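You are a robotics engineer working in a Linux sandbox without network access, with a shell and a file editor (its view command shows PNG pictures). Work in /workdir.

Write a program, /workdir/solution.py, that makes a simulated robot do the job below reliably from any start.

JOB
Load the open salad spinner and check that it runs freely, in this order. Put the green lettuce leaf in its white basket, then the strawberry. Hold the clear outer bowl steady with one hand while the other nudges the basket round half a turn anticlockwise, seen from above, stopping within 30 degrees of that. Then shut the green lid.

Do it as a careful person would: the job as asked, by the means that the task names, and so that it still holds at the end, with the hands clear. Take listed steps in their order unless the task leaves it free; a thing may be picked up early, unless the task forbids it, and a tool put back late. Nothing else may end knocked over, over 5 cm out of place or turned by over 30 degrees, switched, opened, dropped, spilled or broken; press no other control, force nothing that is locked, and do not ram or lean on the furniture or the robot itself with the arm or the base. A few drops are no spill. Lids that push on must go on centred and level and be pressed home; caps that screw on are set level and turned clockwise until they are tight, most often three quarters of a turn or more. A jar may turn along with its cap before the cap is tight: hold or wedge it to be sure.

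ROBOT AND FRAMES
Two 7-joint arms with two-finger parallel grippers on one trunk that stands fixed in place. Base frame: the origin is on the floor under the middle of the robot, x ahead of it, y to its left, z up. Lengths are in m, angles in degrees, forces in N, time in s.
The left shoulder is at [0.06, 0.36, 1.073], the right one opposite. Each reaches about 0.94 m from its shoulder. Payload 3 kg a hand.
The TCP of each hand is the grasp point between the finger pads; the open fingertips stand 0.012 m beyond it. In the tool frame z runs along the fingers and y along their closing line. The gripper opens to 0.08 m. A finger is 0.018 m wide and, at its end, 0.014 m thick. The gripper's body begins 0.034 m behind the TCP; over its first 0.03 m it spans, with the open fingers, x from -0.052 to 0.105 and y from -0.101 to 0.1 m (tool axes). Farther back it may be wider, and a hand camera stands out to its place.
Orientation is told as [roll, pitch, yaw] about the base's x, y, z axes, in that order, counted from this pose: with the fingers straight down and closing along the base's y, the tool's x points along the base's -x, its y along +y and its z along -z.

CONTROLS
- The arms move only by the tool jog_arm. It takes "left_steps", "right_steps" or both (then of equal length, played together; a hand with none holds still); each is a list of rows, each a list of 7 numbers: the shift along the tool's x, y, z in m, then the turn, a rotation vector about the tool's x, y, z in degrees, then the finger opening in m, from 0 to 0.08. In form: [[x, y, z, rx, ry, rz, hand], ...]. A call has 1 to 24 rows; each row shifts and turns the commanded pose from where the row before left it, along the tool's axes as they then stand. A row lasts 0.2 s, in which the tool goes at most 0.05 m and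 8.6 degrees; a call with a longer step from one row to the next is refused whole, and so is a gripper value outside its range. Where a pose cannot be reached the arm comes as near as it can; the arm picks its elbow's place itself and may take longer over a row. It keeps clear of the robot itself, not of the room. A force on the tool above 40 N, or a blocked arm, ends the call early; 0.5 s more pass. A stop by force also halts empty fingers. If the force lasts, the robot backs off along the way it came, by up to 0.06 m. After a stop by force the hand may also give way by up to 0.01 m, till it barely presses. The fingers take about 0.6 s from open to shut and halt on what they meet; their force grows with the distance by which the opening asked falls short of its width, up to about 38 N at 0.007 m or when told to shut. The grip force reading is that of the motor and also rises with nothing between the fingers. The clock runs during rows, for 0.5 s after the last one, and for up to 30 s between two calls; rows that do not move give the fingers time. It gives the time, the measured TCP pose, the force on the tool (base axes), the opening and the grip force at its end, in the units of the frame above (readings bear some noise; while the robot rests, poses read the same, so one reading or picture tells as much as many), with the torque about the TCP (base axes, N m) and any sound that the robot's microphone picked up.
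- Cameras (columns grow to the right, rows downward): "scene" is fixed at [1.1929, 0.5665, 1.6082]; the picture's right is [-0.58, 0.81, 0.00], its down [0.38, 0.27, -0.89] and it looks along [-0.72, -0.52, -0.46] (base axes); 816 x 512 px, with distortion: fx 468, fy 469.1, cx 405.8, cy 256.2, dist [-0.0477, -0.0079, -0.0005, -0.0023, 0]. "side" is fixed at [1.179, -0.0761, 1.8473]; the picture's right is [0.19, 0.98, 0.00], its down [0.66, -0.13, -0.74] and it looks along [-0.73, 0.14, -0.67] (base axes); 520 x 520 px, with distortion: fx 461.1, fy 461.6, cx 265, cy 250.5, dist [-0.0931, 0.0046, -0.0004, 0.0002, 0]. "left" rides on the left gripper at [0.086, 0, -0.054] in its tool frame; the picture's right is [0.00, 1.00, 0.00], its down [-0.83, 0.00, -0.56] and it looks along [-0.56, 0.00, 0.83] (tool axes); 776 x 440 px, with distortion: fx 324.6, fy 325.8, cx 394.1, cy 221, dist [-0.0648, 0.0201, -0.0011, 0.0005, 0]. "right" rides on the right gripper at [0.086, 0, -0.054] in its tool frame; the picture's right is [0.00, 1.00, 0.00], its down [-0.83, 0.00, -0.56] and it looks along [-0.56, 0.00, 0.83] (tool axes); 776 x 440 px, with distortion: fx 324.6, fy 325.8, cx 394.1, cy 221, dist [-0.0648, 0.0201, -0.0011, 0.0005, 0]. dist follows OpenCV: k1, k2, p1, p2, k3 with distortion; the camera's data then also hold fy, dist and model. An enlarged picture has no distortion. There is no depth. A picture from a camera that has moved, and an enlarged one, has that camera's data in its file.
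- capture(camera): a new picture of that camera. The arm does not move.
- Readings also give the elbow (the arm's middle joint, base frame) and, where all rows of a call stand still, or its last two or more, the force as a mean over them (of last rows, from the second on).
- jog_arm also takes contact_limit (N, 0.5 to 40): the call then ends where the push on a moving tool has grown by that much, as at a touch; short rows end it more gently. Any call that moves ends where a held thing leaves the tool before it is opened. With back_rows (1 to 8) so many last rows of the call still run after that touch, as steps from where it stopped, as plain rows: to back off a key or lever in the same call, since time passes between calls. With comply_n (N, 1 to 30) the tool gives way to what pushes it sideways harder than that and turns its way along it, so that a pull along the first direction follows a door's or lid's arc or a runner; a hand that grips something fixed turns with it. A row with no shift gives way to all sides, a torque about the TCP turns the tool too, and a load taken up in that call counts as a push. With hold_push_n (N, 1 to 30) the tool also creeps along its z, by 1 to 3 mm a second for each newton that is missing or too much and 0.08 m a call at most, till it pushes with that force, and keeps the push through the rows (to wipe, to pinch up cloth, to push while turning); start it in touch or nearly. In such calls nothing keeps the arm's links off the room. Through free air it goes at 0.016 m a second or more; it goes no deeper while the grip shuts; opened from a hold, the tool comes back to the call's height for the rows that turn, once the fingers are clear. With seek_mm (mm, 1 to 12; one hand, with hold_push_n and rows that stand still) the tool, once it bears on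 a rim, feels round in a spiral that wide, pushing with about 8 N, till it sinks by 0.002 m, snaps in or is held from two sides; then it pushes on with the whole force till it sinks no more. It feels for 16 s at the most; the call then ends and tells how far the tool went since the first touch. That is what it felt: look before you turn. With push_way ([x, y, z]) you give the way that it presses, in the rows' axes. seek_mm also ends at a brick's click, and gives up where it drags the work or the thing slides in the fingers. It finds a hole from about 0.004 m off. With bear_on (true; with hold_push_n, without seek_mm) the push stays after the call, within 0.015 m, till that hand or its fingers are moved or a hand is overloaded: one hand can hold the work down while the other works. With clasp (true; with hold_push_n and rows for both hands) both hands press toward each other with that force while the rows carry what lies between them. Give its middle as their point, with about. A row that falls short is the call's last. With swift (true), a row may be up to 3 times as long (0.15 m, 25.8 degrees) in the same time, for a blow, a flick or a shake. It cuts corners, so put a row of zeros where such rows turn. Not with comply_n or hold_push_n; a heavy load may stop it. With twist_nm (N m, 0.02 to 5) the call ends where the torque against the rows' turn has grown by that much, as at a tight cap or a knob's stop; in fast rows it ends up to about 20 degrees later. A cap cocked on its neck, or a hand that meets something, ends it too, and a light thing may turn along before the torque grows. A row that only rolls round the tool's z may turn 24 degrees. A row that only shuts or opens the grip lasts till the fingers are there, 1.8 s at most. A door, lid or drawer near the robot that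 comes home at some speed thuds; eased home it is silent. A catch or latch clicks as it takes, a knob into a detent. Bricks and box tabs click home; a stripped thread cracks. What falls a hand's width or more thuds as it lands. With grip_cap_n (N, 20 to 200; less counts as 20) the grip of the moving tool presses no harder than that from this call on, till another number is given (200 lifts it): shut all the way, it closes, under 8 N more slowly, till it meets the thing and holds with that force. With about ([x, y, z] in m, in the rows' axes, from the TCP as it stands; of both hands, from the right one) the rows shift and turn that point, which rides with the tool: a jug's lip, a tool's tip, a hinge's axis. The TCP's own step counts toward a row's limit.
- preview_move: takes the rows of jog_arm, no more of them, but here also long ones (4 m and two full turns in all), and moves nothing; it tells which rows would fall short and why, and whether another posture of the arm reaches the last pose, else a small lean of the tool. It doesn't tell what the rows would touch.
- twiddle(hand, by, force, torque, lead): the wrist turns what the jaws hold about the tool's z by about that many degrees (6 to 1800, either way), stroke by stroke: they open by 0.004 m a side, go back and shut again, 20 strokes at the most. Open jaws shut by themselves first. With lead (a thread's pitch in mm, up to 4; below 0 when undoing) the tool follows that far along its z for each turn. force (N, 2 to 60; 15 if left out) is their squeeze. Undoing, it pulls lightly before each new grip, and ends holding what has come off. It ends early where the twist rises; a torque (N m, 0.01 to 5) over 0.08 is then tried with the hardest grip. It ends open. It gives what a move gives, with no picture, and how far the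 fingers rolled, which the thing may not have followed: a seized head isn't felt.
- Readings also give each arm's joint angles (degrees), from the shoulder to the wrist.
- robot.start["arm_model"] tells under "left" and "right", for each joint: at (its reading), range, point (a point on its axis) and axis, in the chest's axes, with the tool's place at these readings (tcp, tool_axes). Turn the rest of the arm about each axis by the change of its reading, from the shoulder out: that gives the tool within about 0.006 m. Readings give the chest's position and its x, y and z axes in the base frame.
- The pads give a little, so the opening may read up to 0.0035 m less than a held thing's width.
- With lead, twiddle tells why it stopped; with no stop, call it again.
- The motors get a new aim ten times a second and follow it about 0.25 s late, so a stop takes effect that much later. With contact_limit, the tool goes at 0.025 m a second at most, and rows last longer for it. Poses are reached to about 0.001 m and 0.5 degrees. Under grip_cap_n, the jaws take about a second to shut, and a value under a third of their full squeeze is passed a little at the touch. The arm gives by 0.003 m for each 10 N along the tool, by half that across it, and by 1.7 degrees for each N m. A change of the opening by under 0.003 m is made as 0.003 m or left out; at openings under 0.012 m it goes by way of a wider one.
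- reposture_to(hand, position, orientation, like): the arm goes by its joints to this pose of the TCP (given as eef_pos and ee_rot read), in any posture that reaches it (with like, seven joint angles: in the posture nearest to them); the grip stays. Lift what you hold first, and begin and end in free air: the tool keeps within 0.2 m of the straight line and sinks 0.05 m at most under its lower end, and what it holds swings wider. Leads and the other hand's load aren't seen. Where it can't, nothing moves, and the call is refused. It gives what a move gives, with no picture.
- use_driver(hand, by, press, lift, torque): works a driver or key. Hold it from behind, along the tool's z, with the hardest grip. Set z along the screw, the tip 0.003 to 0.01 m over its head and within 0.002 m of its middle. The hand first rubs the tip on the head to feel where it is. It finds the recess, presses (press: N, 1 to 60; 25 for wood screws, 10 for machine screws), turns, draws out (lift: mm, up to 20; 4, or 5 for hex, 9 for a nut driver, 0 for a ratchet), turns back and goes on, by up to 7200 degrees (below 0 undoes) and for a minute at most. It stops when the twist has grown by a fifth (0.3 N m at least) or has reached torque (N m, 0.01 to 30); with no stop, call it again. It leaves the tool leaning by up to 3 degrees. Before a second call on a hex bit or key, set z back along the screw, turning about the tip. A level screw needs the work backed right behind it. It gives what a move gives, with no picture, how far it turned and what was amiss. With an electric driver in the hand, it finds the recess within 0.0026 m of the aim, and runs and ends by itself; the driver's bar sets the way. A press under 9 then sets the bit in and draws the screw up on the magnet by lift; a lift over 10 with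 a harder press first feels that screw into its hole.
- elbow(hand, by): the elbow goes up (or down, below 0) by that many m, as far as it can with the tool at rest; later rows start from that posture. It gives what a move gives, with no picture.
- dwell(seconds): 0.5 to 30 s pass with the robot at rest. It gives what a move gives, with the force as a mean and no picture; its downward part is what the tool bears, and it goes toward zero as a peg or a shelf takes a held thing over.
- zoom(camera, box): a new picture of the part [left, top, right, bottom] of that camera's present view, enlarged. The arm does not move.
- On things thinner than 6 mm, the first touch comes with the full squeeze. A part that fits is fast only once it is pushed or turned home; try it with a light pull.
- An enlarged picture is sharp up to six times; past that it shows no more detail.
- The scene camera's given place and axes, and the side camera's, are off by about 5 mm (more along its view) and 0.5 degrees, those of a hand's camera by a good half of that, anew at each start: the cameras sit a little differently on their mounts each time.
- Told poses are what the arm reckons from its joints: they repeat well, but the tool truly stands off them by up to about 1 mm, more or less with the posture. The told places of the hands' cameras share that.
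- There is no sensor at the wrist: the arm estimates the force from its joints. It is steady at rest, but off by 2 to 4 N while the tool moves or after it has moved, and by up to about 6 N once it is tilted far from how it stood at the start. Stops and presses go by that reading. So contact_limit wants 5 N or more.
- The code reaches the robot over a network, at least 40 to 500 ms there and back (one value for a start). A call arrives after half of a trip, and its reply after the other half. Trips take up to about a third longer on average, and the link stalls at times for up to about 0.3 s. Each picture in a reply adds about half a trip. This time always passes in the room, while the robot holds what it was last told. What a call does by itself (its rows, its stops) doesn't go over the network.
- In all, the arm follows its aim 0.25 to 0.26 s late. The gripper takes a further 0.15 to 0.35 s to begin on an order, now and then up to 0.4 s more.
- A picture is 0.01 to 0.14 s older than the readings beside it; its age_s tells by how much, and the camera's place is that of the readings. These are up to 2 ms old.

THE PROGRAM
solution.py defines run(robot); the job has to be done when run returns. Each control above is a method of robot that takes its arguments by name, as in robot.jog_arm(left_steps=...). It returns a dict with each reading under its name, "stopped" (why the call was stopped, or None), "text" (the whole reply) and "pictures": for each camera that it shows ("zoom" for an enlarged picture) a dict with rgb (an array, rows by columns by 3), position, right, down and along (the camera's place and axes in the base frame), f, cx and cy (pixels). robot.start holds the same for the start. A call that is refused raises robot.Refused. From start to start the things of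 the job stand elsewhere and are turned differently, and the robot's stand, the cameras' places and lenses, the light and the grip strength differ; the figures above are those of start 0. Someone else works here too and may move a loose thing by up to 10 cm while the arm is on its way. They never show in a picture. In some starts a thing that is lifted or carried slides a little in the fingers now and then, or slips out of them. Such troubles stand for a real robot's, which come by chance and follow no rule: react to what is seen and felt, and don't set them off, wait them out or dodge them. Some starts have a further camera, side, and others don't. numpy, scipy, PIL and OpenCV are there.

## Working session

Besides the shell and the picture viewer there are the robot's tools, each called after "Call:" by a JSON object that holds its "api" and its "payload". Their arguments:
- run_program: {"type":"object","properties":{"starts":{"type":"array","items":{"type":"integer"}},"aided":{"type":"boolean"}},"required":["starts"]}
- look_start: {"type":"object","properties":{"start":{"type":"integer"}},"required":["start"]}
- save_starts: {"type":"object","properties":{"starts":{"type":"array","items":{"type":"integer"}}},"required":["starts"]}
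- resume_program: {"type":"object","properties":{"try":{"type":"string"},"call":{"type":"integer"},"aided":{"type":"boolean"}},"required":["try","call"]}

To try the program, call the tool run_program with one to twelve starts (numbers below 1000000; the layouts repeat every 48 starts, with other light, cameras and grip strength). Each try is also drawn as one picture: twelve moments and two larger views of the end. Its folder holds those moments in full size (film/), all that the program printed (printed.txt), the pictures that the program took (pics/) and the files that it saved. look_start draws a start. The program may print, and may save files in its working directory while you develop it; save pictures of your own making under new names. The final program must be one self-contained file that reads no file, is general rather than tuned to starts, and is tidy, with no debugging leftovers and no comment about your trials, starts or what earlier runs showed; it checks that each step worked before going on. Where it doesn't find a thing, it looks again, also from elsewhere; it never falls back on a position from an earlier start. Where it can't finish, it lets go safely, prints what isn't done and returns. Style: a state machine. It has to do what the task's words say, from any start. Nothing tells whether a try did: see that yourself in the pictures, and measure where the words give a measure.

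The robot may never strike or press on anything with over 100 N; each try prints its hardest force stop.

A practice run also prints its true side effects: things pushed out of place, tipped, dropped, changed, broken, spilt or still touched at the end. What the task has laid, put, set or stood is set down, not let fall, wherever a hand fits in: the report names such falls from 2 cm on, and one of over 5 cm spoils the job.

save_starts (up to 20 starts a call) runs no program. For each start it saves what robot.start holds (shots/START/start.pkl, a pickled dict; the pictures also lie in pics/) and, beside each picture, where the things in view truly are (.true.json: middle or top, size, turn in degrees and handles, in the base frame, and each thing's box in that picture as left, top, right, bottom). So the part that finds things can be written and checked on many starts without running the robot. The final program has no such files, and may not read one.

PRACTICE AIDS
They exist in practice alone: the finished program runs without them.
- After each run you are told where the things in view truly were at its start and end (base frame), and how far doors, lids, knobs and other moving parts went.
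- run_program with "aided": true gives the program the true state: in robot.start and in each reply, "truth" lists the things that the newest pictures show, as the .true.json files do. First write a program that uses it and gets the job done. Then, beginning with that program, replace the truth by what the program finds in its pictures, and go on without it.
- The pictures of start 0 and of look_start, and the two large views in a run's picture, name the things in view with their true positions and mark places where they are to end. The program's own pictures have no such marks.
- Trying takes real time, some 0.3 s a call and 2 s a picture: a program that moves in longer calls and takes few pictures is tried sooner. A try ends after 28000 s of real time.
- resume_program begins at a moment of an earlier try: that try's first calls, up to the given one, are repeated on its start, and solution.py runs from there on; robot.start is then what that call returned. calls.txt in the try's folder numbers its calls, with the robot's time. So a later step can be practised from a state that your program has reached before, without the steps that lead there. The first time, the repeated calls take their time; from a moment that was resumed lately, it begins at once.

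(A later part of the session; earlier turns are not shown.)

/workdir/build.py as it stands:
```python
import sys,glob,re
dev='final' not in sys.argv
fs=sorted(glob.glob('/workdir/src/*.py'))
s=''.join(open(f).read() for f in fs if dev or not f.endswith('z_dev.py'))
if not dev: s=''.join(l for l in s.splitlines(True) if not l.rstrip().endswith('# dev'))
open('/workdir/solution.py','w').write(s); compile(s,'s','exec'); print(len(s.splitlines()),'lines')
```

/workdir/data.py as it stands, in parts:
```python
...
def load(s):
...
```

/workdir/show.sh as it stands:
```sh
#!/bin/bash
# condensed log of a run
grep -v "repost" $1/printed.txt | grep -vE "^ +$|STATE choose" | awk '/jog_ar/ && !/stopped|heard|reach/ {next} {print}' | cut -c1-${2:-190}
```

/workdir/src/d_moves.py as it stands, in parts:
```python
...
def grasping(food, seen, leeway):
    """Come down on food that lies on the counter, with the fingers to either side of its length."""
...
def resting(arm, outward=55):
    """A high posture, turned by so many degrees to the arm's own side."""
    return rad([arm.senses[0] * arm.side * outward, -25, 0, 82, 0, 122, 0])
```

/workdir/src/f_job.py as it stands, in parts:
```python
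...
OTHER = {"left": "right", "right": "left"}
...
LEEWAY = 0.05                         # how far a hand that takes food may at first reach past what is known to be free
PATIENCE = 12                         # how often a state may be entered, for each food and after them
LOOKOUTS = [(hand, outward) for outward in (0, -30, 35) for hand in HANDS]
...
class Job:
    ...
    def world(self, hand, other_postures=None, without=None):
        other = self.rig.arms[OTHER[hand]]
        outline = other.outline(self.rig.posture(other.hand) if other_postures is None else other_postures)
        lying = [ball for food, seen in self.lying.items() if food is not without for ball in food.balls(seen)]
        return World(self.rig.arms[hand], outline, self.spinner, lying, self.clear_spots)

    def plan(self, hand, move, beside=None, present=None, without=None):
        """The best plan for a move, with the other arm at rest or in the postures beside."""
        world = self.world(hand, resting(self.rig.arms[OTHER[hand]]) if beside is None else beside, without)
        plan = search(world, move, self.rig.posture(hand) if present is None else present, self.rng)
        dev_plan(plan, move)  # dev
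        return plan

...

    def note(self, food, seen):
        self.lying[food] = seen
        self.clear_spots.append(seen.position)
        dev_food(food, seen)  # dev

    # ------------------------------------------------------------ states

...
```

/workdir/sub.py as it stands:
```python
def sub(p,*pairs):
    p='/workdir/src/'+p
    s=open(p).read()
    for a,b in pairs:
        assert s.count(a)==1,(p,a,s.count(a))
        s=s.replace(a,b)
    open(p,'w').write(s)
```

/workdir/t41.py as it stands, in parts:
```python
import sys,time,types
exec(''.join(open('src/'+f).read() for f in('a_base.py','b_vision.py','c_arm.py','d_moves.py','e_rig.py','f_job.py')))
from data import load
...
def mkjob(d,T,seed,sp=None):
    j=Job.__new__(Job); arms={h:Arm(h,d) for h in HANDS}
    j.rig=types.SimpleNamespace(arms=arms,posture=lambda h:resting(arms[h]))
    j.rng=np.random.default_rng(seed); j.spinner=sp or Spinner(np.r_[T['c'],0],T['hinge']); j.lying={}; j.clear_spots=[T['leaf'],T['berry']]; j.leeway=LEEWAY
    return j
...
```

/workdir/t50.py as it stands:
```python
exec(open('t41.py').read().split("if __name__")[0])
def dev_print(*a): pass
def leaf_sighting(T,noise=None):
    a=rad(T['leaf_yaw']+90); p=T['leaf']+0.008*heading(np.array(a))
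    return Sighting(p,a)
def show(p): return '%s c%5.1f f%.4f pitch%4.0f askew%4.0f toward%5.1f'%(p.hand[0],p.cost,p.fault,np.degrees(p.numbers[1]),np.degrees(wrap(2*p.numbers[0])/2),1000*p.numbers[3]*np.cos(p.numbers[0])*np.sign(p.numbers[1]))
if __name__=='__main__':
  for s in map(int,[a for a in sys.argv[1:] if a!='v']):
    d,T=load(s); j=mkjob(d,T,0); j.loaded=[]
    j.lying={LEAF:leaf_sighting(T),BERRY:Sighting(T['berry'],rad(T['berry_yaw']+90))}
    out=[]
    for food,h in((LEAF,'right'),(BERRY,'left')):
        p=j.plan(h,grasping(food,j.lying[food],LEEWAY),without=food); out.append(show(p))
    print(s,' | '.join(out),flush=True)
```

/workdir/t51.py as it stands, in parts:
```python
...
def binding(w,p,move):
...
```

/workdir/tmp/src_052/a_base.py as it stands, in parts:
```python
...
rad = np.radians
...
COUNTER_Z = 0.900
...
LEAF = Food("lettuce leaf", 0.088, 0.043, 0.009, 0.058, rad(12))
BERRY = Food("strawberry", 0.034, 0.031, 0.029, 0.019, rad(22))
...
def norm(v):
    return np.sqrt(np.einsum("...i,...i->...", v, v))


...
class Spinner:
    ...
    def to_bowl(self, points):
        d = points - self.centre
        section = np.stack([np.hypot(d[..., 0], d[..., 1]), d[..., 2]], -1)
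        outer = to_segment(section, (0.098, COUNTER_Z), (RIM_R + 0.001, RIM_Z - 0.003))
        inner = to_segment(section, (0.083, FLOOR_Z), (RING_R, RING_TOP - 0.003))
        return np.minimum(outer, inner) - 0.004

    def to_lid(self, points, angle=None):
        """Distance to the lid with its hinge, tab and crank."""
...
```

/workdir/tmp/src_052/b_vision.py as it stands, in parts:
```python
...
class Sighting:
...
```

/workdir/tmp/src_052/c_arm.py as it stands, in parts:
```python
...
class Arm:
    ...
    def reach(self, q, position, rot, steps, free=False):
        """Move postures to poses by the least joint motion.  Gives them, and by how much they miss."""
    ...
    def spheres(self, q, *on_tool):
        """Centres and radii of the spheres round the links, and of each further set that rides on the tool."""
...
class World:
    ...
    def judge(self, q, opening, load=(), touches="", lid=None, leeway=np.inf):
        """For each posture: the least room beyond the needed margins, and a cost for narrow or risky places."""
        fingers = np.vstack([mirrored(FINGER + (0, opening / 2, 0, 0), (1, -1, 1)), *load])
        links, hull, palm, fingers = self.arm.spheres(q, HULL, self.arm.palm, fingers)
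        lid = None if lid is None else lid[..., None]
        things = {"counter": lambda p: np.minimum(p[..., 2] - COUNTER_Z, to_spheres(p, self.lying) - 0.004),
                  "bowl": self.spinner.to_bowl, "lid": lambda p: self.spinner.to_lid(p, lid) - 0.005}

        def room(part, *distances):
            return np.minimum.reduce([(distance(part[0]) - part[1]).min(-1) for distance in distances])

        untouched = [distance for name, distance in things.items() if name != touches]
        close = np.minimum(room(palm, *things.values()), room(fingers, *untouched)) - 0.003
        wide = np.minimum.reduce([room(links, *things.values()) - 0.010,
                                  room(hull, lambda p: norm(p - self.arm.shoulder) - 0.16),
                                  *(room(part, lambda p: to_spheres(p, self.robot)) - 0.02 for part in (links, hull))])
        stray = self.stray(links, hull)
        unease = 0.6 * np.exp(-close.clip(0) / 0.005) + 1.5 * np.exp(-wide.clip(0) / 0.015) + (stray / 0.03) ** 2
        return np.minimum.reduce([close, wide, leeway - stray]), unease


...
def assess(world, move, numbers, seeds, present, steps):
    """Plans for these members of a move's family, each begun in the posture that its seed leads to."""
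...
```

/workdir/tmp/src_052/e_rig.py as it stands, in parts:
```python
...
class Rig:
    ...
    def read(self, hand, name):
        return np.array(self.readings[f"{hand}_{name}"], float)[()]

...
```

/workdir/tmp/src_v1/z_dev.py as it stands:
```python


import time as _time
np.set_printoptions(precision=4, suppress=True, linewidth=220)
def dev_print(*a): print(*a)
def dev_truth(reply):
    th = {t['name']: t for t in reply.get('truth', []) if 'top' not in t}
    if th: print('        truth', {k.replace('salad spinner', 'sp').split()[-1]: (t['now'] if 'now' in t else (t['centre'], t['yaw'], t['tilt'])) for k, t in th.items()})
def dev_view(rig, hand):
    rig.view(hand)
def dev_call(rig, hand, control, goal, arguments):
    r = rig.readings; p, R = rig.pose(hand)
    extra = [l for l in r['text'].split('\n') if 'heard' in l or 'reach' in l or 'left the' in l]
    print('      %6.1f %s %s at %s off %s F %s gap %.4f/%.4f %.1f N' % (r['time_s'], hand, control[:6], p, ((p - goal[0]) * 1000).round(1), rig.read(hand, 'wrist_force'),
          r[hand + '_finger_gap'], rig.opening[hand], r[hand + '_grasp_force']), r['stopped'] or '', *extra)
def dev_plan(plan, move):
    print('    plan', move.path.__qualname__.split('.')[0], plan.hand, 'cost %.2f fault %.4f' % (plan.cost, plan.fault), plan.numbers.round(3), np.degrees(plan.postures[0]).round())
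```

```bash
cd /workdir; cat > t53.py <<'EOF'
exec(open('t51.py').read().split("if __name__=='__main__':\n  for s in map(int,[a for a in sys.argv[1:] if a!='v']):\n    d,T=load(s); j=mkjob(d,T,0); j.loaded=[]\n    j.lying={LEAF:leaf_sighting(T),BERRY:Sighting(T['berry'],rad(T['berry_yaw']+90))}\n    food,h")[0])
d,T=load(21); j=mkjob(d,T,0); j.loaded=[]
arm=j.rig.arms['left']
for pos,ax,num,q0,stop in (([0.7403,0.4084],70,[1.151,1.006,-0.209,0,-0.008,-0.017,0.009],[-76,51,62,102,-154,-21,-99],[0.7369,0.4115,0.9248]),([0.7407,0.4079],65,[1.217,0.997,-0.209,0,-0.018,-0.005,0.032],[-73,54,60,101,-154,-20,-100],[0.7357,0.4123,0.9246])):
    seen=Sighting(np.r_[pos,COUNTER_Z+0.0145],rad(ax)); mv=grasping(BERRY,seen,0.05)
    w=j.world('left',resting(j.rig.arms['right']))
    p=assess(w,mv,np.array([num],float),rad([q0]),rad(q0),8)[0]
    q,_=arm.reach(p.postures[-1],np.array(stop),p.rots[-1],4,free=True)
    print(p.positions[-1],np.degrees(q))
    (c,r),=arm.spheres(q)
    print(np.c_[c,r,1000*(c[:,2]-r-COUNTER_Z),1000*(w.spinner.to_lid(c)-r),1000*(w.spinner.to_bowl(c)-r)])
EOF
python t53.py
```

```text
[0.737 0.411 0.92 ] [ -60.2     60.426   55.153   91.572 -153.985  -15.074  -98.756]
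[[  0.12    0.466   1.142   0.065 177.126 336.394 426.123]
 [  0.155   0.526   1.182   0.065 216.605 325.547 438.17 ]
 [  0.235   0.538   1.215   0.062 252.914 265.876 400.168]
 [  0.283   0.55    1.227   0.062 264.985 235.48  380.67 ]
 [  0.251   0.62    1.148   0.062 186.423 307.576 418.995]
 [  0.337   0.629   1.163   0.062 200.6   259.597 376.709]
 [  0.363   0.634   1.192   0.062 230.284 249.119 378.375]
 [  0.402   0.625   1.168   0.062 206.044 221.904 342.754]
 [  0.442   0.617   1.144   0.062 181.804 182.239 309.187]
 [  0.473   0.614   1.097   0.045 152.026 170.232 297.76 ]
 [  0.485   0.617   1.038   0.045  93.276 169.152 287.458]
 [  0.512   0.613   1.005   0.036  69.078 170.427 283.269]
 [  0.543   0.607   0.98    0.036  44.398 162.67  270.213]
 [  0.592   0.594   0.968   0.056  11.646 126.328 229.526]
 [  0.613   0.584   1.006   0.056  49.974  98.509 211.976]
 [  0.629   0.575   1.036   0.052  83.786  84.401 206.556]
 [  0.605   0.537   1.032   0.052  80.379  51.68  171.124]
 [  0.558   0.514   1.052   0.054  97.521  34.586 159.41 ]
 [  0.595   0.493   1.025   0.054  71.339  13.021 127.226]]
[0.737 0.41  0.92 ] [ -59.248   59.961   53.968   90.533 -153.735  -16.923  -99.038]
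[[  0.122   0.464   1.143   0.065 178.111 334.513 424.455]
 [  0.157   0.524   1.183   0.065 218.154 322.465 435.634]
 [  0.238   0.534   1.216   0.062 253.724 261.786 396.645]
 [  0.286   0.546   1.227   0.062 265.437 230.779 376.627]
 [  0.253   0.617   1.15    0.062 188.379 303.916 416.162]
 [  0.34    0.626   1.165   0.062 202.771 256.237 374.402]
 [  0.365   0.632   1.195   0.062 232.578 245.49  376.034]
 [  0.405   0.624   1.17    0.062 208.169 219.602 340.887]
 [  0.445   0.616   1.146   0.062 183.76  180.296 307.869]
 [  0.475   0.614   1.099   0.045 153.919 168.881 297.231]
 [  0.488   0.618   1.04    0.045  95.236 168.498 287.753]
 [  0.515   0.615   1.007   0.036  70.965 170.527 284.29 ]
 [  0.546   0.61    0.982   0.036  46.165 163.559 271.953]
 [  0.595   0.598   0.969   0.056  13.165 128.188 232.147]
 [  0.616   0.586   1.007   0.056  51.284 100.517 214.48 ]
 [  0.632   0.577   1.037   0.052  84.933  86.425 208.916]
 [  0.607   0.54    1.034   0.052  81.634  53.842 173.819]
 [  0.56    0.518   1.053   0.054  99.116  36.684 162.709]
 [  0.596   0.496   1.027   0.054  72.563  14.952 130.138]]
```

```bash
cd /workdir; ls runs/058_start597/pics | tr '\n' ' '; ls runs/058_start597/film; ls runs/058_start549/film
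```

```text
000_left.json 000_left.png 000_right.json 000_right.png 000_scene.json 000_scene.png 000_side.json 000_side.png 008_right.json 008_right.png 010_right.json 010_right.png 061_right.json 061_right.png 064_right.json 064_right.png 069_right.json 069_right.png 087_left.json 087_left.png 090_left.json 090_left.png 092_left.json 092_left.png 097_scene.json 097_scene.png 098_side.json 098_side.png 099_left.json 099_left.png 100_right.json 100_right.png 111_left.json 111_left.png 114_left.json 114_left.png 117_left.json 117_left.png 119_left.json 119_left.png 122_left.json 122_left.png 124_left.json 124_left.png 127_left.json 127_left.png 129_left.json 129_left.png 132_left.json 132_left.png 134_left.json 134_left.png 137_left.json 137_left.png 139_left.json 139_left.png 146_left.json 146_left.png 147_scene.json 147_scene.png 148_side.json 148_side.png 149_left.json 149_left.png 150_right.json 150_right.png 153_left.json 153_left.png 156_left.json 156_left.png 160_scene.json 160_scene.png 161_side.json 161_side.png 162_left.json 162_left.png 163_right.json 163_right.png 171_left.json 171_left.png 174_left.json 174_left.png 177_left.json 177_left.png 179_left.json 179_left.png 181_left.json 181_left.png 183_left.json 183_left.png 00_0s.png
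01_21s.png
02_37s.png
03_59s.png
04_82s.png
05_108s.png
06_134s.png
07_159s.png
08_197s.png
09_247s.png
10_286s.png
11_324s.png
00_0s.png
01_20s.png
02_44s.png
03_72s.png
04_101s.png
05_137s.png
06_193s.png
07_246s.png
08_291s.png
09_360s.png
10_449s.png
11_526s.png
```

View /workdir/runs/058_start597/film/06_134s.png

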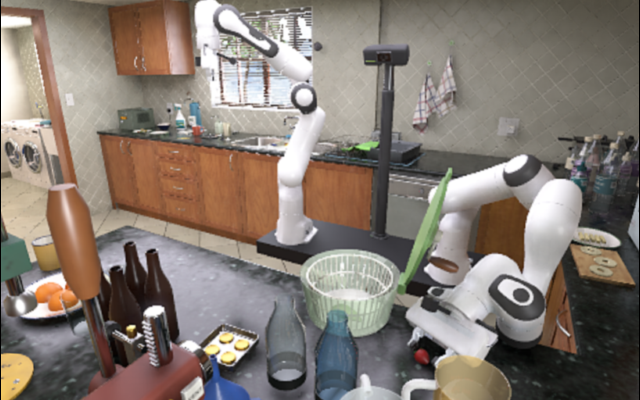

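View /workdir/runs/058_start549/film/09_360s.png

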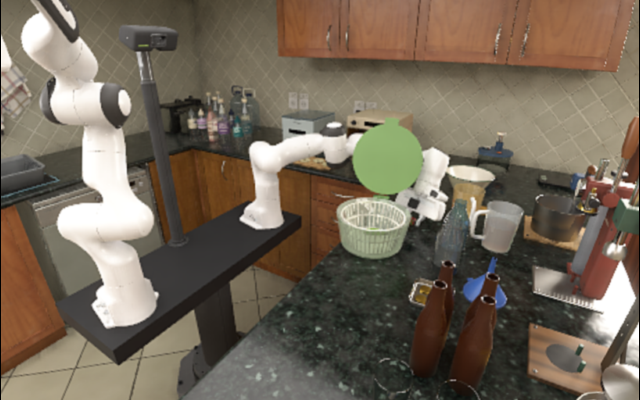

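```bash
cd /workdir; nproc; cat > ed3.py <<'EOF'
from sub import sub
sub('c_arm.py',
('''        wide = np.minimum.reduce([room(links, *things.values()) - 0.010,
''','''        wide = np.minimum.reduce([room(links, things["counter"]) - 0.022,
                                  room(links, things["bowl"], things["lid"]) - 0.010,
'''))
sub('f_job.py',
('PATIENCE = 12 ','PATIENCE = 20 '),
('''    def note(self, food, seen):
        self.lying[food] = seen
''','''    def note(self, food, seen):
        before = self.lying.get(food)
        if before and not seen.axis_known and norm(seen.position - before.position) < 0.01:
            seen = replace(seen, axis=before.axis, axis_known=before.axis_known)
        self.lying[food] = seen
'''))
EOF
python ed3.py
cat > t54.py <<'EOF'
src=open('t51.py').read()
exec(src[:src.rindex("if __name__=='__main__':")])
s=int(sys.argv[1]); seed=int(sys.argv[2])
d,T=load(s); j=mkjob(d,T,seed); j.loaded=[]
j.lying={LEAF:leaf_sighting(T),BERRY:Sighting(T['berry'],rad(T['berry_yaw']+90),axis_known=len(sys.argv)<4)}
food,h=(BERRY,'left') if s in(17,21,29) else (LEAF,'right')
for lee in np.arange(0.05,0.101,0.005):
    t=time.time()
    mv=grasping(food,j.lying[food],lee); p=j.plan(h,mv,without=food)
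    print(s,'%.3f'%lee,show(p),binding(j.world(h,resting(j.rig.arms[OTHER[h]]),food),p,mv),np.degrees(p.postures[-1]).round(),'%.0fs'%(time.time()-t),flush=True)
EOF
export OMP_NUM_THREADS=1 OPENBLAS_NUM_THREADS=1; (python t54.py 21 0 > tmp/o1 & python t54.py 21 1 x > tmp/o2 & wait); cat tmp/o1 tmp/o2
```

```text
2
21 0.050 l c 16.5 f0.0078 pitch -39 askew  54 toward -0.0 links-lid 7.3 palm-counter -4.8 palm-lid 1.5 stray 57 j2 [-77.  91.  85. 107. -77.  48. -38.] 6s
21 0.055 l c 20.0 f0.0050 pitch  56 askew  74 toward -0.0 links-counter 17.1 links-lid 11.6 palm-counter 1.9 palm-lid 3.2 stray 53 j5 [ -57.   59.   52.   89. -155.  -18.  -97.] 6s
21 0.060 l c 16.9 f0.0108 pitch  63 askew  52 toward -0.0 links-lid 4.5 palm-counter -7.7 palm-lid 8.6 stray 71 [  1.  33. -18. 107.  93.  65.  41.] 6s
21 0.065 l c 16.7 f0.0091 pitch  62 askew  49 toward -0.0 links-lid 6.1 palm-counter -6.1 palm-lid 11.6 stray 74 [ -9.  33.  -8. 105.  85.  61.  42.] 6s
21 0.070 l c 16.2 f0.0072 pitch  60 askew  46 toward -0.0 links-lid 7.8 palm-counter -4.2 stray 77 [  5.  36. -25. 104.  89.  70.  42.] 6s
21 0.075 l c 15.7 f0.0018 pitch  56 askew  45 toward -0.0 links-lid 13.2 palm-counter 1.2 palm-lid 15.6 stray 77 j7 [-78.  86.  78. 107. -40.  36. 110.] 6s
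21 0.080 l c 11.5 f0.0006 pitch  23 askew -19 toward -0.0 links-lid 14.4 palm-lid 18.5 stray 80 j2 [-56.  91.  96.  76. -67.  96.  66.] 3s
21 0.085 l c 10.9 f0.0004 pitch  25 askew -10 toward -0.0 links-lid 14.9 palm-lid 10.7 stray 85 j2 [-56.  91.  96.  75. -66.  96.  74.] 3s
21 0.090 l c 11.1 f0.0000 pitch -27 askew   4 toward -0.0 links-lid 16.2 palm-counter 15.3 stray 87 [-55.  84.  88.  74. -57.  92. -97.] 3s
21 0.095 l c 10.7 f0.0000 pitch  25 askew -10 toward -0.0 links-lid 15.4 palm-lid 11.1 stray 85 j2 [-56.  92.  97.  75. -67.  97.  74.] 3s
21 0.100 l c 10.6 f0.0000 pitch -26 askew   7 toward -0.0 links-lid 15.5 palm-counter 17.3 stray 86 j2 [-55.  91.  96.  74. -67.  97. -91.] 3s
21 0.050 l c  7.7 f0.0052 pitch  56 askew  76 toward -0.0 links-counter 16.9 links-lid 10.9 palm-counter 1.3 palm-lid 2.9 stray 42 j5 [ -57.   59.   52.   89. -155.  -17.  -96.] 6s
21 0.055 l c  8.3 f0.0041 pitch  58 askew  75 toward -0.0 links-lid 11.0 palm-counter -1.1 palm-lid 6.3 stray 39 j7 [-69.  60.  65. 123.  -4. -11. 108.] 6s
21 0.060 l c  8.4 f0.0041 pitch  58 askew  75 toward -0.0 links-lid 11.1 palm-counter -1.1 palm-lid 6.8 stray 48 j7 [-69.  60.  65. 123.  -4. -10. 108.] 6s
21 0.065 l c 10.0 f0.0038 pitch  57 askew  80 toward -0.0 links-lid 12.0 palm-counter -0.8 palm-lid 4.5 stray 63 [-62.  66.  72.  93. 138. -17. -32.] 6s
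21 0.070 l c 11.5 f0.0074 pitch  60 askew  46 toward -0.0 links-lid 7.6 palm-counter -4.2 stray 77 [-20.  33.   5. 104.  76.  58.  44.] 6s
21 0.075 l c 10.7 f0.0039 pitch  22 askew -22 toward -0.0 links-lid 11.1 palm-lid 10.1 stray 79 j2 [-56.  92.  97.  76. -68.  97.  63.] 6s
21 0.080 l c 11.4 f0.0005 pitch  55 askew  42 toward -0.0 links-lid 15.4 palm-counter 2.5 stray 80 j7 [-77.  88.  80. 105. -42.  41. 109.] 5s
21 0.085 l c 10.5 f0.0002 pitch  25 askew -12 toward -0.0 links-lid 14.8 palm-lid 12.2 stray 84 j2 [-56.  91.  96.  75. -66.  96.  72.] 3s
21 0.090 l c 10.7 f0.0001 pitch  25 askew -12 toward -0.0 links-lid 14.9 palm-lid 12.8 stray 83 j2 [-56.  92.  97.  75. -67.  96.  72.] 3s
21 0.095 l c 13.1 f0.0003 pitch  54 askew  42 toward -0.0 links-lid 14.7 palm-counter 2.9 stray 95 [  0.  38. -20.  96.  73.  72.  48.] 3s
21 0.100 l c 10.3 f0.0002 pitch -25 askew  22 toward -0.0 links-lid 15.5 stray 86 j2 [-55.  92.  97.  75. -68.  97. -77.] 3s
```

```bash
cd /workdir; python build.py
```

```text
1594 lines
```

Call:
{"api": "run_program", "payload": {"starts": [645,693,741,789], "aided": true}}

```text
start 645: the program ran to its end; ended at 590 s after 285 calls; force stops 0; side effects: none; picture: runs/060_start645/film.png
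truly, at the start (base frame, m): lettuce leaf middle [0.733, -0.27, 0.904], turned -46.0 degrees; salad spinner basket top [0.655, 0.193, 0.916], turned 9.0 degrees; strawberry middle [0.741, 0.407, 0.914], turned 150.0 degrees; salad spinner middle [0.654, 0.201, 0.964], turned 9.0 degrees; salad spinner basket middle [0.655, 0.193, 0.947], turned to -0.0 degrees (shut 0.0, open 360.0); salad spinner lid middle [0.628, 0.364, 1.158], turned to 105.0 degrees (shut 0.0, open 105.0); salad spinner crank middle [0.622, 0.399, 1.103], turned to -0.0 degrees (shut 0.0, open 360.0)
truly, at the end (base frame, m): lettuce leaf middle [0.64, 0.153, 0.92], turned 46.0 degrees; salad spinner middle [0.654, 0.198, 0.964], turned 10.0 degrees; salad spinner basket middle [0.655, 0.191, 0.947], turned to 178.7 degrees (shut 0.0, open 360.0); salad spinner lid middle [0.656, 0.189, 1.029], turned to -0.0 degrees (shut 0.0, open 105.0)
truly, parts that move: salad spinner basket turns from 0 (shut) to 360 (open) degrees: -0 at the start, -0 to -0 on the way, 0 at the end; salad spinner lid turns from 0 (shut) to 105 (open) degrees: 105 at the start, -0 to 105 on the way, -0 at the end; salad spinner crank turns from 0 (shut) to 360 (open) degrees: -0 at the start, -0 to 0.1 on the way, 0.1 at the end; cutlery top drawer slides from 0 (shut) to 380 (open) mm: 0 at the start, 0 to 0 on the way, 0 at the end; cutlery second drawer slides from 0 (shut) to 380 (open) mm: 0 at the start, 0 to 0 on the way, 0 at the end; salad spinner basket turns from 0 (shut) to 360 (open) degrees: 0 at the start, 0 to 179.1 on the way, 178.8 at the end; salad spinner basket turns from 0 (shut) to 360 (open) degrees: 178.8 at the start, 178.7 to 178.8 on the way, 178.7 at the end; salad spinner basket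 turns from 0 (shut) to 360 (open) degrees: 178.7 at the start, 178.7 to 178.7 on the way, 178.7 at the end
119] off [-0.1  0.2  0.1] F [ 1.3  1.6 -0.2] gap 0.0619/0.0620 0.0 N 
    lid angle 0.0
STATE retire 583.7
       587.5 left repost at [0.5162 0.5319 1.4078] off [ 0.4 -0.4  0.5] F [-0.9  0.3  0.3] gap 0.0619/0.0620 0.0 N 
       590.0 left repost at [0.2381 0.6139 1.4674] off [ 0.5 -0.1  0.2] F [-0.5 -0.1 -0.4] gap 0.0619/0.0620 0.1 N 
The job is done.
                                                                                                                                                                                                                                                                                                                                                                                                                                                                                                                                                                                                                                                                                                                                                                                                                                                                                                                                                                                                                                                                                                                                                                                                                                                                                                                                                                                                                                                                                                                                                                                                                                                                                                                                                                                                                                                                                                                                                                            
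STATES survey pick place inspect pick recover survey pick seek pick seek pick seek pick seek pick seek pick recover survey pick recover survey pick recover survey pick recover survey pick place inspect hold nudge inspect shut check_lid retire

start 693: the program ran to its end; ended at 418 s after 226 calls; force stops 0; side effects: none; picture: runs/060_start693/film.png
truly, at the start (base frame, m): lettuce leaf middle [0.733, -0.27, 0.904], turned -46.0 degrees; salad spinner basket top [0.655, 0.193, 0.916], turned 9.0 degrees; strawberry middle [0.741, 0.407, 0.914], turned 150.0 degrees; salad spinner middle [0.654, 0.2, 0.964], turned 9.0 degrees; salad spinner basket middle [0.655, 0.193, 0.947], turned to -0.0 degrees (shut 0.0, open 360.0); salad spinner lid middle [0.628, 0.364, 1.158], turned to 105.0 degrees (shut 0.0, open 105.0); salad spinner crank middle [0.622, 0.399, 1.103], turned to -0.0 degrees (shut 0.0, open 360.0)
truly, at the end (base frame, m): lettuce leaf middle [0.637, 0.153, 0.92], turned 41.0 degrees; salad spinner basket top [0.657, 0.19, 0.916], turned -170.0 degrees; strawberry middle [0.664, 0.222, 0.933], turned -126.0 degrees; salad spinner middle [0.655, 0.197, 0.964], turned 10.0 degrees; salad spinner basket middle [0.657, 0.19, 0.947], turned to 180.8 degrees (shut 0.0, open 360.0); salad spinner lid middle [0.657, 0.188, 1.029], turned to -0.0 degrees (shut 0.0, open 105.0)
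truly, parts that move: salad spinner basket turns from 0 (shut) to 360 (open) degrees: -0 at the start, -0 to -0 on the way, 0 at the end; salad spinner lid turns from 0 (shut) to 105 (open) degrees: 105 at the start, -0 to 105 on the way, -0 at the end; salad spinner crank turns from 0 (shut) to 360 (open) degrees: -0 at the start, -0 to 0.1 on the way, 0.1 at the end; cutlery top drawer slides from 0 (shut) to 380 (open) mm: 0 at the start, 0 to 0 on the way, 0 at the end; salad spinner basket turns from 0 (shut) to 360 (open) degrees: 0 at the start, 0 to 181.5 on the way, 181 at the end; salad spinner basket turns from 0 (shut) to 360 (open) degrees: 180.9 at the start, 180.9 to 180.9 on the way, 180.9 at the end; salad spinner basket turns from 0 (shut) to 360 (open) degrees: 180.8 at the start, 180.8 to 180.8 on the way, 180.8 at the end
0.2  0.3] F [-1.5 -0.5  1.5] gap 0.0619/0.0619 0.1 N 
    lid angle 0.0
STATE retire 413.4
       416.1 left repost at [0.5186 0.527  1.4223] off [-0.2  0.1  0.3] F [-1.4 -3.7 -0.8] gap 0.0619/0.0619 0.1 N 
    POSTURE asked [-25.  -5.  10.  73. -12. 106. -63.] got [-14.  -5.  -0.  73. -13. 106. -62.]
       418.4 left repost at [0.2372 0.6142 1.4668] off [-0.8  0.1 -0.4] F [-0.5  1.   0.2] gap 0.0619/0.0619 0.2 N 
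The job is done.
                                                                                                                                                                                                                                                                                                                                                                                                                                                                                                                                                                                                                                                                                                                                                                                                                                                                                                                                                                                                                                                                                                                                                                                                                                                                                                                                                                                                                                                                                                                                                                                                                                                                                                                                                                                                                                                                                                                                                                            
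STATES survey pick place inspect pick seek pick seek pick seek pick seek pick seek pick recover survey pick place inspect hold nudge inspect shut check_lid retire

start 741: the program ran to its end; ended at 470 s after 226 calls; force stops 0; side effects: none; picture: runs/060_start741/film.png
truly, at the start (base frame, m): lettuce leaf middle [0.733, -0.27, 0.904], turned -46.0 degrees; salad spinner basket top [0.655, 0.193, 0.916], turned 9.0 degrees; strawberry middle [0.741, 0.407, 0.914], turned 150.0 degrees; salad spinner middle [0.654, 0.201, 0.964], turned 9.0 degrees; salad spinner basket middle [0.655, 0.193, 0.947], turned to -0.0 degrees (shut 0.0, open 360.0); salad spinner lid middle [0.628, 0.364, 1.158], turned to 105.0 degrees (shut 0.0, open 105.0)
truly, at the end (base frame, m): lettuce leaf middle [0.687, 0.195, 0.92], turned 171.0 degrees; salad spinner basket top [0.655, 0.193, 0.916], turned 9.0 degrees; strawberry middle [0.824, 0.43, 0.914], turned 147.0 degrees; salad spinner middle [0.654, 0.201, 0.964], turned 9.0 degrees; salad spinner basket middle [0.655, 0.193, 0.947], turned to 0.0 degrees (shut 0.0, open 360.0); salad spinner lid middle [0.628, 0.364, 1.158], turned to 105.0 degrees (shut 0.0, open 105.0)
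truly, parts that move: salad spinner basket turns from 0 (shut) to 360 (open) degrees: -0 at the start, -0 to -0 on the way, 0 at the end; salad spinner lid turns from 0 (shut) to 105 (open) degrees: 105 at the start, 105 to 105 on the way, 105 at the end; salad spinner crank turns from 0 (shut) to 360 (open) degrees: -0 at the start, -0 to -0 on the way, -0 at the end; cutlery top drawer slides from 0 (shut) to 380 (open) mm: 0 at the start, 0 to 0 on the way, 0 at the end; cutlery second drawer slides from 0 (shut) to 380 (open) mm: 0 at the start, 0 to 0 on the way, 0 at the end; butter churn crank turns from 0 (shut) to 360 (open) degrees: 0 at the start, 0 to 0 on the way, 0 at the end
.4671] off [ 0.3 -0.6 -0.2] F [-0.2  1.2 -0.4] gap 0.0711/0.0709 0.1 N 
       470.2 right repost at [ 0.2382 -0.614   1.4666] off [ 0.3 -0.2 -0.6] F [-0.9  2.4 -0.9] gap 0.0543/0.0542 0.0 N 
Not done: putting the strawberry in the basket, turning the basket, shutting the lid.
                                                                                                                                                                                                                                                                                                                                                                                                                                                                                                                                                                                                                                                                                                                                                                                                                                                                                                                                                                                                                                                                                                                                                                                                                                                                                                                                                                                                                                                                             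                                                                                                                                                                                                                                                                                                                                                                                                                                                                                               
STATES survey pick place inspect pick seek pick seek pick seek pick seek pick recover survey pick recover survey pick recover survey pick recover survey pick recover survey pick recover survey pick seek pick seek pick seek pick recover survey pick seek pick recover survey pick seek pick seek pick seek pick seek give_up

start 789: the program ran to its end; ended at 505 s after 255 calls; force stops 0; side effects: none; picture: runs/060_start789/film.png
truly, at the start (base frame, m): lettuce leaf middle [0.733, -0.27, 0.904], turned -46.0 degrees; salad spinner basket top [0.655, 0.193, 0.916], turned 9.0 degrees; strawberry middle [0.741, 0.407, 0.914], turned 150.0 degrees; salad spinner middle [0.654, 0.2, 0.964], turned 9.0 degrees; salad spinner basket middle [0.655, 0.193, 0.947], turned to -0.0 degrees (shut 0.0, open 360.0); salad spinner lid middle [0.628, 0.364, 1.158], turned to 105.0 degrees (shut 0.0, open 105.0)
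truly, at the end (base frame, m): strawberry middle [0.673, 0.169, 0.933], turned -20.0 degrees; salad spinner middle [0.655, 0.198, 0.964], turned 9.0 degrees; salad spinner basket middle [0.656, 0.19, 0.947], turned to 180.7 degrees (shut 0.0, open 360.0); salad spinner lid middle [0.657, 0.188, 1.029], turned to -0.0 degrees (shut 0.0, open 105.0)
truly, parts that move: salad spinner basket turns from 0 (shut) to 360 (open) degrees: -0 at the start, -0 to -0 on the way, 0 at the end; salad spinner lid turns from 0 (shut) to 105 (open) degrees: 105 at the start, -0 to 105 on the way, -0 at the end; salad spinner crank turns from 0 (shut) to 360 (open) degrees: -0 at the start, -0 to 0.1 on the way, 0 at the end; cutlery top drawer slides from 0 (shut) to 380 (open) mm: 0 at the start, 0 to 0 on the way, 0 at the end; cutlery second drawer slides from 0 (shut) to 380 (open) mm: 0 at the start, 0 to 0 on the way, 0 at the end; butter churn crank turns from 0 (shut) to 360 (open) degrees: 0 at the start, 0 to 0 on the way, 0 at the end; butter churn paddle turns from 0 (shut) to 360 (open) degrees: 0 at the start, 0 to 0 on the way, 0 at the end; salad spinner basket turns from 0 (shut) to 360 (open) degrees: 0 at the start, 0 to 180.7 on the way, 180.7 at the end
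  80. -133.]
       499.9 left repost at [0.6791 0.1947 1.3172] off [-0.1  0.3 -0.2] F [ 0.  -1.1 -1.4] gap 0.0620/0.0619 0.0 N 
    lid angle 0.0
STATE retire 499.9
       502.8 left repost at [0.5146 0.5322 1.4085] off [-0.6  0.2 -0.1] F [-0.2 -0.5 -1.1] gap 0.0620/0.0619 0.1 N 
       505.3 left repost at [0.2375 0.6138 1.4671] off [-0.1  0.   0.1] F [ 1.3 -1.8 -1.1] gap 0.0620/0.0619 0.0 N 
The job is done.
                                                                                                                                                                                                                                                                                                                                                                                                                                                                                                                                                                                                                                                                                                                                                                                                                                                                                                                                                                                                                                                                                                                                                                                                                                                                                                                                                                                                                                                                                                                                                                                                                                                                                                                                                                                                                                                                                                                                                                            
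STATES survey pick place inspect pick seek pick seek pick seek pick seek pick place recover survey seek pick recover survey pick place inspect hold nudge inspect shut check_lid retire
```

```bash
cd /workdir; ./show.sh runs/060_start741 230 | grep -vE "ring score|lid score|spinner \[|contents|plan looking|plan grasping right|POSTURE|REFUSED|spinner score" | sed -n 14,200p
```

```text
        truth leaf ([0.684, 0.192, 0.961], 165.0, 31)
STATE inspect 87.9
        truth leaf ([0.687, 0.195, 0.92], 171.0, 0)
STATE pick 89.8
    plan grasping left cost 6.41 fault 0.0077 [-3.6    0.989  0.027  0.    -0.009 -0.009  0.027] [ -74.   50.   61.  104. -155.  -17.  -87.]
pick: the strawberry seems out of reach
STATE seek 89.8
    food strawberry [0.7381 0.4094] 0 w 0.97 eyes 1 ERR [-2.9  2.4] -60
STATE pick 101.8
    plan grasping left cost 7.80 fault 0.0041 [ 2.361  0.971 -0.209  0.    -0.02  -0.014  0.033] [ -72.   52.   58.  100. -155.  -21.  -98.]
pick: the strawberry seems out of reach
STATE seek 101.8
    food strawberry [0.7383 0.4095] 0 w 0.98 eyes 1 ERR [-2.7  2.5] -60
STATE pick 112.9
    plan grasping left cost 8.15 fault 0.0043 [ 2.339  0.969 -0.209  0.    -0.022 -0.02   0.035] [ -69.   53.   56.   96. -155.  -23.  -98.]
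pick: the strawberry seems out of reach
STATE seek 112.9
    food strawberry [0.738 0.41 ] 0 w 0.94 eyes 1 ERR [-3.  3.] -60
STATE pick 123.8
    plan grasping left cost 7.32 fault 0.0047 [ 2.386  0.969 -0.178  0.    -0.013 -0.017  0.02 ] [ -72.   50.   57.   99. -153.  -23.  -97.]
pick: the strawberry seems out of reach
STATE seek 123.8
    food strawberry [0.7377 0.4101] 0 w 0.99 eyes 1 ERR [-3.3  3.1] -60
STATE pick 134.8
    plan grasping left cost 11.10 fault 0.0021 [ 2.346  0.984 -0.209  0.    -0.    -0.007  0.021] [-77.  60.  79. 101. 153. -22. -49.]
    plan placing left cost 1.69 fault 0.0003 [-2.366  0.1   -0.291  0.002  0.002  0.96 ] [ -16.   19.   40.   96.  -23.   84. -105.]
    food strawberry [0.741  0.4093] 65 w 0.94 eyes 1 ERR [-0.   2.3] 5
    plan grasping left cost 20.61 fault 0.0027 [ 1.217  0.992 -0.209  0.    -0.012 -0.01   0.015] [-79.  62.  80. 102. 149. -22. -46.]
        truth strawberry ([0.824, 0.43, 0.914], 147.0, 0)
    food strawberry [0.8221 0.4307] 65 w 0.94 eyes 1 ERR [-1.9  0.7] 8
pick: the strawberry has been moved
STATE recover 176.8
STATE survey 181.1
    food strawberry [0.8233 0.4329] 80 w 2.22 eyes 2 ERR [-0.7  2.9] 23
STATE pick 181.1
    plan grasping left cost 5.91 fault 0.0004 [ 0.091  0.326 -0.136  0.    -0.003  0.013  0.012] [-55.  69.  80.  69. -49.  78.  97.]
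    plan placing left cost 1.47 fault 0.0003 [ 1.06   0.112  0.297 -0.002 -0.003  0.959] [-8. 21. 27. 90. -6. 89. 80.]
pick: the left arm took another posture
STATE recover 200.9
STATE survey 200.9
    food strawberry [0.8238 0.4327] 0 w 2.18 eyes 2 ERR [-0.2  2.7] -57
STATE pick 200.9
    plan grasping left cost 5.53 fault 0.0000 [ 1.488  0.324 -0.131  0.    -0.     0.02   0.011] [-56.  69.  80.  72. -49.  78.  98.]
    plan placing left cost 1.52 fault 0.0002 [ 0.851  0.105  0.295  0.002 -0.002  0.96 ] [-11.  22.  32.  90. -12.  90.  70.]
    food strawberry [0.8241 0.4327] 65 w 0.93 eyes 1 ERR [0.1 2.7] 8
    plan grasping left cost 5.67 fault 0.0005 [ 0.187  0.289 -0.18   0.    -0.006  0.009  0.008] [-53.  70.  81.  66. -51.  81.  87.]
    food strawberry [0.8244 0.4324] 65 w 0.91 eyes 1 ERR [0.4 2.4] 8
    plan grasping left cost 5.65 fault 0.0004 [ 0.149  0.282 -0.195  0.    -0.002  0.009  0.006] [-53.  70.  82.  67. -51.  81.  86.]
    food strawberry [0.8247 0.4326] 65 w 0.91 eyes 1 ERR [0.7 2.6] 8
    plan grasping left cost 5.66 fault 0.0006 [ 0.136  0.279 -0.197  0.    -0.001  0.01   0.005] [-53.  70.  82.  67. -51.  81.  85.]
    food strawberry [0.8245 0.4325] 65 w 0.91 eyes 1 ERR [0.5 2.5] 8
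    plan grasping left cost 5.65 fault 0.0004 [ 0.138  0.281 -0.198  0.    -0.003  0.01   0.004] [-54.  70.  81.  66. -51.  81.  85.]
pick: things keep moving
STATE recover 222.2
STATE survey 222.2
    food strawberry [0.8245 0.4325] 65 w 2.16 eyes 2 ERR [0.5 2.5] 8
STATE pick 222.2
    plan grasping left cost 5.75 fault 0.0002 [ 0.182  0.293 -0.182  0.    -0.007  0.011  0.013] [-53.  70.  81.  67. -51.  80.  87.]
    plan placing left cost 1.53 fault 0.0004 [-0.787  0.097 -0.292  0.002  0.002  0.959] [ -8.  19.  26.  93.   4.  82. -28.]
    food strawberry [0.8245 0.4326] 65 w 0.90 eyes 1 ERR [0.5 2.6] 8
    plan grasping left cost 5.66 fault 0.0006 [ 0.16   0.285 -0.189  0.    -0.006  0.013  0.013] [-54.  70.  81.  67. -52.  80.  86.]
    food strawberry [0.8246 0.4324] 65 w 0.90 eyes 1 ERR [0.6 2.4] 8
    plan grasping left cost 5.65 fault 0.0006 [ 0.127  0.278 -0.204  0.    -0.006  0.014  0.012] [-55.  71.  82.  68. -52.  80.  84.]
    food strawberry [0.8247 0.4326] 65 w 0.91 eyes 1 ERR [0.7 2.6] 8
    plan grasping left cost 5.66 fault 0.0004 [ 0.116  0.276 -0.204  0.    -0.004  0.011  0.01 ] [-54.  71.  82.  67. -52.  80.  84.]
    food strawberry [0.8248 0.4322] 65 w 0.92 eyes 1 ERR [0.8 2.2] 8
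    plan grasping left cost 5.66 fault 0.0005 [ 0.143  0.284 -0.198  0.    -0.005  0.012  0.01 ] [-54.  71.  82.  67. -52.  80.  85.]
pick: things keep moving
STATE recover 240.6
STATE survey 240.6
    food strawberry [0.8247 0.4322] 65 w 2.17 eyes 2 ERR [0.7 2.2] 8
STATE pick 240.6
    plan grasping left cost 5.70 fault 0.0003 [ 0.126  0.281 -0.207  0.    -0.004  0.01   0.011] [-54.  70.  81.  67. -51.  80.  84.]
    plan placing left cost 1.53 fault 0.0000 [ 0.992  0.104  0.294  0.    -0.002  0.96 ] [-9. 21. 28. 90. -8. 89. 77.]
    food strawberry [0.8243 0.4324] 65 w 0.93 eyes 1 ERR [0.3 2.4] 8
    plan grasping left cost 5.65 fault 0.0005 [ 0.132  0.281 -0.199  0.    -0.005  0.01   0.01 ] [-53.  71.  82.  66. -52.  81.  85.]
    food strawberry [0.8247 0.4323] 65 w 0.92 eyes 1 ERR [0.7 2.3] 8
    plan grasping left cost 5.65 fault 0.0006 [ 0.174  0.288 -0.187  0.    -0.004  0.013  0.01 ] [-54.  70.  81.  68. -51.  80.  87.]
    food strawberry [0.8247 0.4324] 65 w 0.92 eyes 1 ERR [0.7 2.4] 8
    plan grasping left cost 5.69 fault 0.0001 [ 0.166  0.289 -0.191  0.    -0.005  0.01   0.008] [-54.  70.  81.  67. -51.  80.  86.]
    food strawberry [0.8244 0.4324] 65 w 0.90 eyes 1 ERR [0.4 2.4] 8
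    plan grasping left cost 5.66 fault 0.0004 [ 0.149  0.285 -0.196  0.    -0.005  0.009  0.008] [-53.  71.  82.  66. -52.  81.  85.]
pick: things keep moving
STATE recover 258.8
STATE survey 258.8
    food strawberry [0.8244 0.4324] 60 w 2.15 eyes 2 ERR [0.4 2.4] 3
STATE pick 258.8
    plan grasping left cost 5.97 fault 0.0005 [ 0.161  0.272 -0.203  0.    -0.004  0.017  0.015] [-54.  71.  82.  68. -52.  81.  82.]
    plan placing left cost 1.52 fault 0.0005 [ 0.797  0.111  0.291  0.001 -0.002  0.959] [ 5. 19. 13. 90. -6. 89. 63.]
    food strawberry [0.8248 0.4325] 60 w 0.94 eyes 1 ERR [0.8 2.5] 3
    plan grasping left cost 5.89 fault 0.0002 [ 0.185  0.275 -0.209  0.    -0.005  0.011  0.012] [-54.  71.  81.  67. -52.  80.  83.]
       273.6 left jog_ar at [0.807  0.4694 1.0095] off [-13.4  24.2  49. ] F [0.1 0.6 0.9] gap 0.0589/0.0590 0.0 N stopped in row 2 (left hand): the force on the tool changed by as much as was asked; the c
pick: stopped in row 2 (left hand): the force on the tool changed by as much as was asked; the commanded pose now lies on the row's line, as far along as the tool got
STATE recover 273.6
STATE survey 276.5
    food strawberry [0.8248 0.4324] 65 w 2.15 eyes 2 ERR [0.8 2.4] 8
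STATE pick 276.5
    plan grasping left cost 6.38 fault 0.0124 [-0.194  0.139 -0.209  0.     0.013  0.068  0.007] [-65.  76.  93.  83. -66.  85.  73.]
pick: the strawberry seems out of reach
STATE seek 276.5
    food strawberry [0.823  0.4336] 65 w 0.98 eyes 1 ERR [-1.   3.6] 8
STATE pick 295.8
    plan grasping left cost 5.18 fault 0.0092 [-0.076  0.168 -0.209  0.     0.002  0.025  0.005] [-57.  74.  89.  72. -62.  85.  77.]
pick: the strawberry seems out of reach
STATE seek 295.8
    food strawberry [0.8231 0.4334] 65 w 0.95 eyes 1 ERR [-0.9  3.4] 8
STATE pick 310.4
    plan grasping left cost 5.46 fault 0.0063 [ 0.015  0.199 -0.209  0.     0.005  0.009  0.009] [-54.  72.  85.  69. -58.  82.  81.]
pick: the strawberry seems out of reach
STATE seek 310.4
    food strawberry [0.8227 0.4338] 65 w 0.95 eyes 1 ERR [-1.3  3.8] 8
STATE pick 324.8
    plan grasping left cost 5.78 fault 0.0034 [ 0.026  0.222 -0.209  0.     0.007  0.023  0.026] [-57.  72.  84.  75. -57.  79.  83.]
    plan placing left cost 1.53 fault 0.0005 [-2.034  0.092 -0.3    0.004  0.003  0.959] [ -4.  20.  26.  92. -15.  88. -91.]
    food strawberry [0.8242 0.4308] 65 w 0.87 eyes 1 ERR [0.2 0.8] 8
    plan grasping left cost 5.60 fault 0.0040 [ 0.042  0.235 -0.209  0.     0.005  0.028  0.022] [-58.  72.  85.  75. -57.  80.  84.]
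pick: the left hand has no room for it
STATE recover 340.3
STATE survey 340.3
    food strawberry [0.8241 0.4308] 65 w 2.11 eyes 2 ERR [0.1 0.8] 8
STATE pick 340.3
    plan grasping left cost 5.50 fault 0.0040 [ 0.05   0.235 -0.209  0.     0.002  0.019  0.022] [-56.  72.  84.  72. -57.  80.  83.]
pick: the strawberry seems out of reach
STATE seek 340.3
    food strawberry [0.8223 0.4307] 65 w 0.79 eyes 1 ERR [-1.7  0.7] 8
STATE pick 373.4
    plan grasping left cost 5.94 fault 0.0013 [ 0.124  0.274 -0.209  0.     0.003  0.009  0.024] [-55.  70.  81.  71. -52.  77.  86.]
    plan placing left cost 1.51 fault 0.0004 [ 1.145  0.1    0.296  0.002 -0.003  0.959] [ 1. 20. 16. 90. -2. 89. 82.]
    food strawberry [0.8238 0.431 ] 65 w 0.87 eyes 1 ERR [-0.2  1. ] 8
    plan grasping left cost 5.77 fault 0.0022 [ 0.124  0.274 -0.209  0.     0.003  0.009  0.024] [-54.  69.  80.  70. -51.  77.  85.]
       394.1 left jog_ar at [0.8051 0.4562 1.0011] off [-14.   12.6  40.6] F [-0.3  0.6  0.2] gap 0.0589/0.0590 0.1 N stopped in row 2 (left hand): the force on the tool changed by as much as was asked; the c
pick: stopped in row 2 (left hand): the force on the tool changed by as much as was asked; the commanded pose now lies on the row's line, as far along as the tool got
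STATE recover 394.1
STATE survey 396.8
    food strawberry [0.824  0.4324] 65 w 2.19 eyes 2 ERR [0.  2.4] 8
STATE pick 396.8
    plan grasping left cost 5.33 fault 0.0179 [-0.344  0.077 -0.209  0.     0.008  0.027  0.028] [-56.  80.  94.  73. -72.  88.  64.]
pick: the strawberry seems out of reach
STATE seek 396.8
    food strawberry [0.8224 0.433 ] 65 w 0.95 eyes 1 ERR [-1.6  3. ] 8
STATE pick 418.9
    plan grasping left cost 6.11 fault 0.0155 [-0.261  0.101 -0.208  0.     0.015  0.058  0.027] [-63.  79.  93.  83. -70.  85.  70.]
pick: the strawberry seems out of reach
STATE seek 418.9
    food strawberry [0.8228 0.4336] 65 w 0.99 eyes 1 ERR [-1.2  3.6] 8
STATE pick 436.3
    plan grasping left cost 5.60 fault 0.0130 [-0.211  0.122 -0.209  0.     0.014  0.032  0.037] [-58.  78.  91.  77. -68.  84.  73.]
pick: the strawberry seems out of reach
STATE seek 436.3
    food strawberry [0.8224 0.4335] 65 w 0.98 eyes 1 ERR [-1.6  3.5] 8
STATE pick 449.7
    plan grasping left cost 5.45 fault 0.0107 [-0.133  0.147 -0.209  0.     0.016  0.04   0.   ] [-61.  74.  92.  79. -64.  85.  77.]
pick: the strawberry seems out of reach
STATE seek 449.7
    food strawberry [0.8229 0.433 ] 65 w 0.91 eyes 1 ERR [-1.1  3. ] 8
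STATE give_up 463.5
Not done: putting the strawberry in the basket, turning the basket, shutting the lid.
STATES survey pick place inspect pick seek pick seek pick seek pick seek pick recover survey pick recover survey pick recover survey pick recover survey pick recover survey pick recover survey pick seek pick seek pick seek pick re
```

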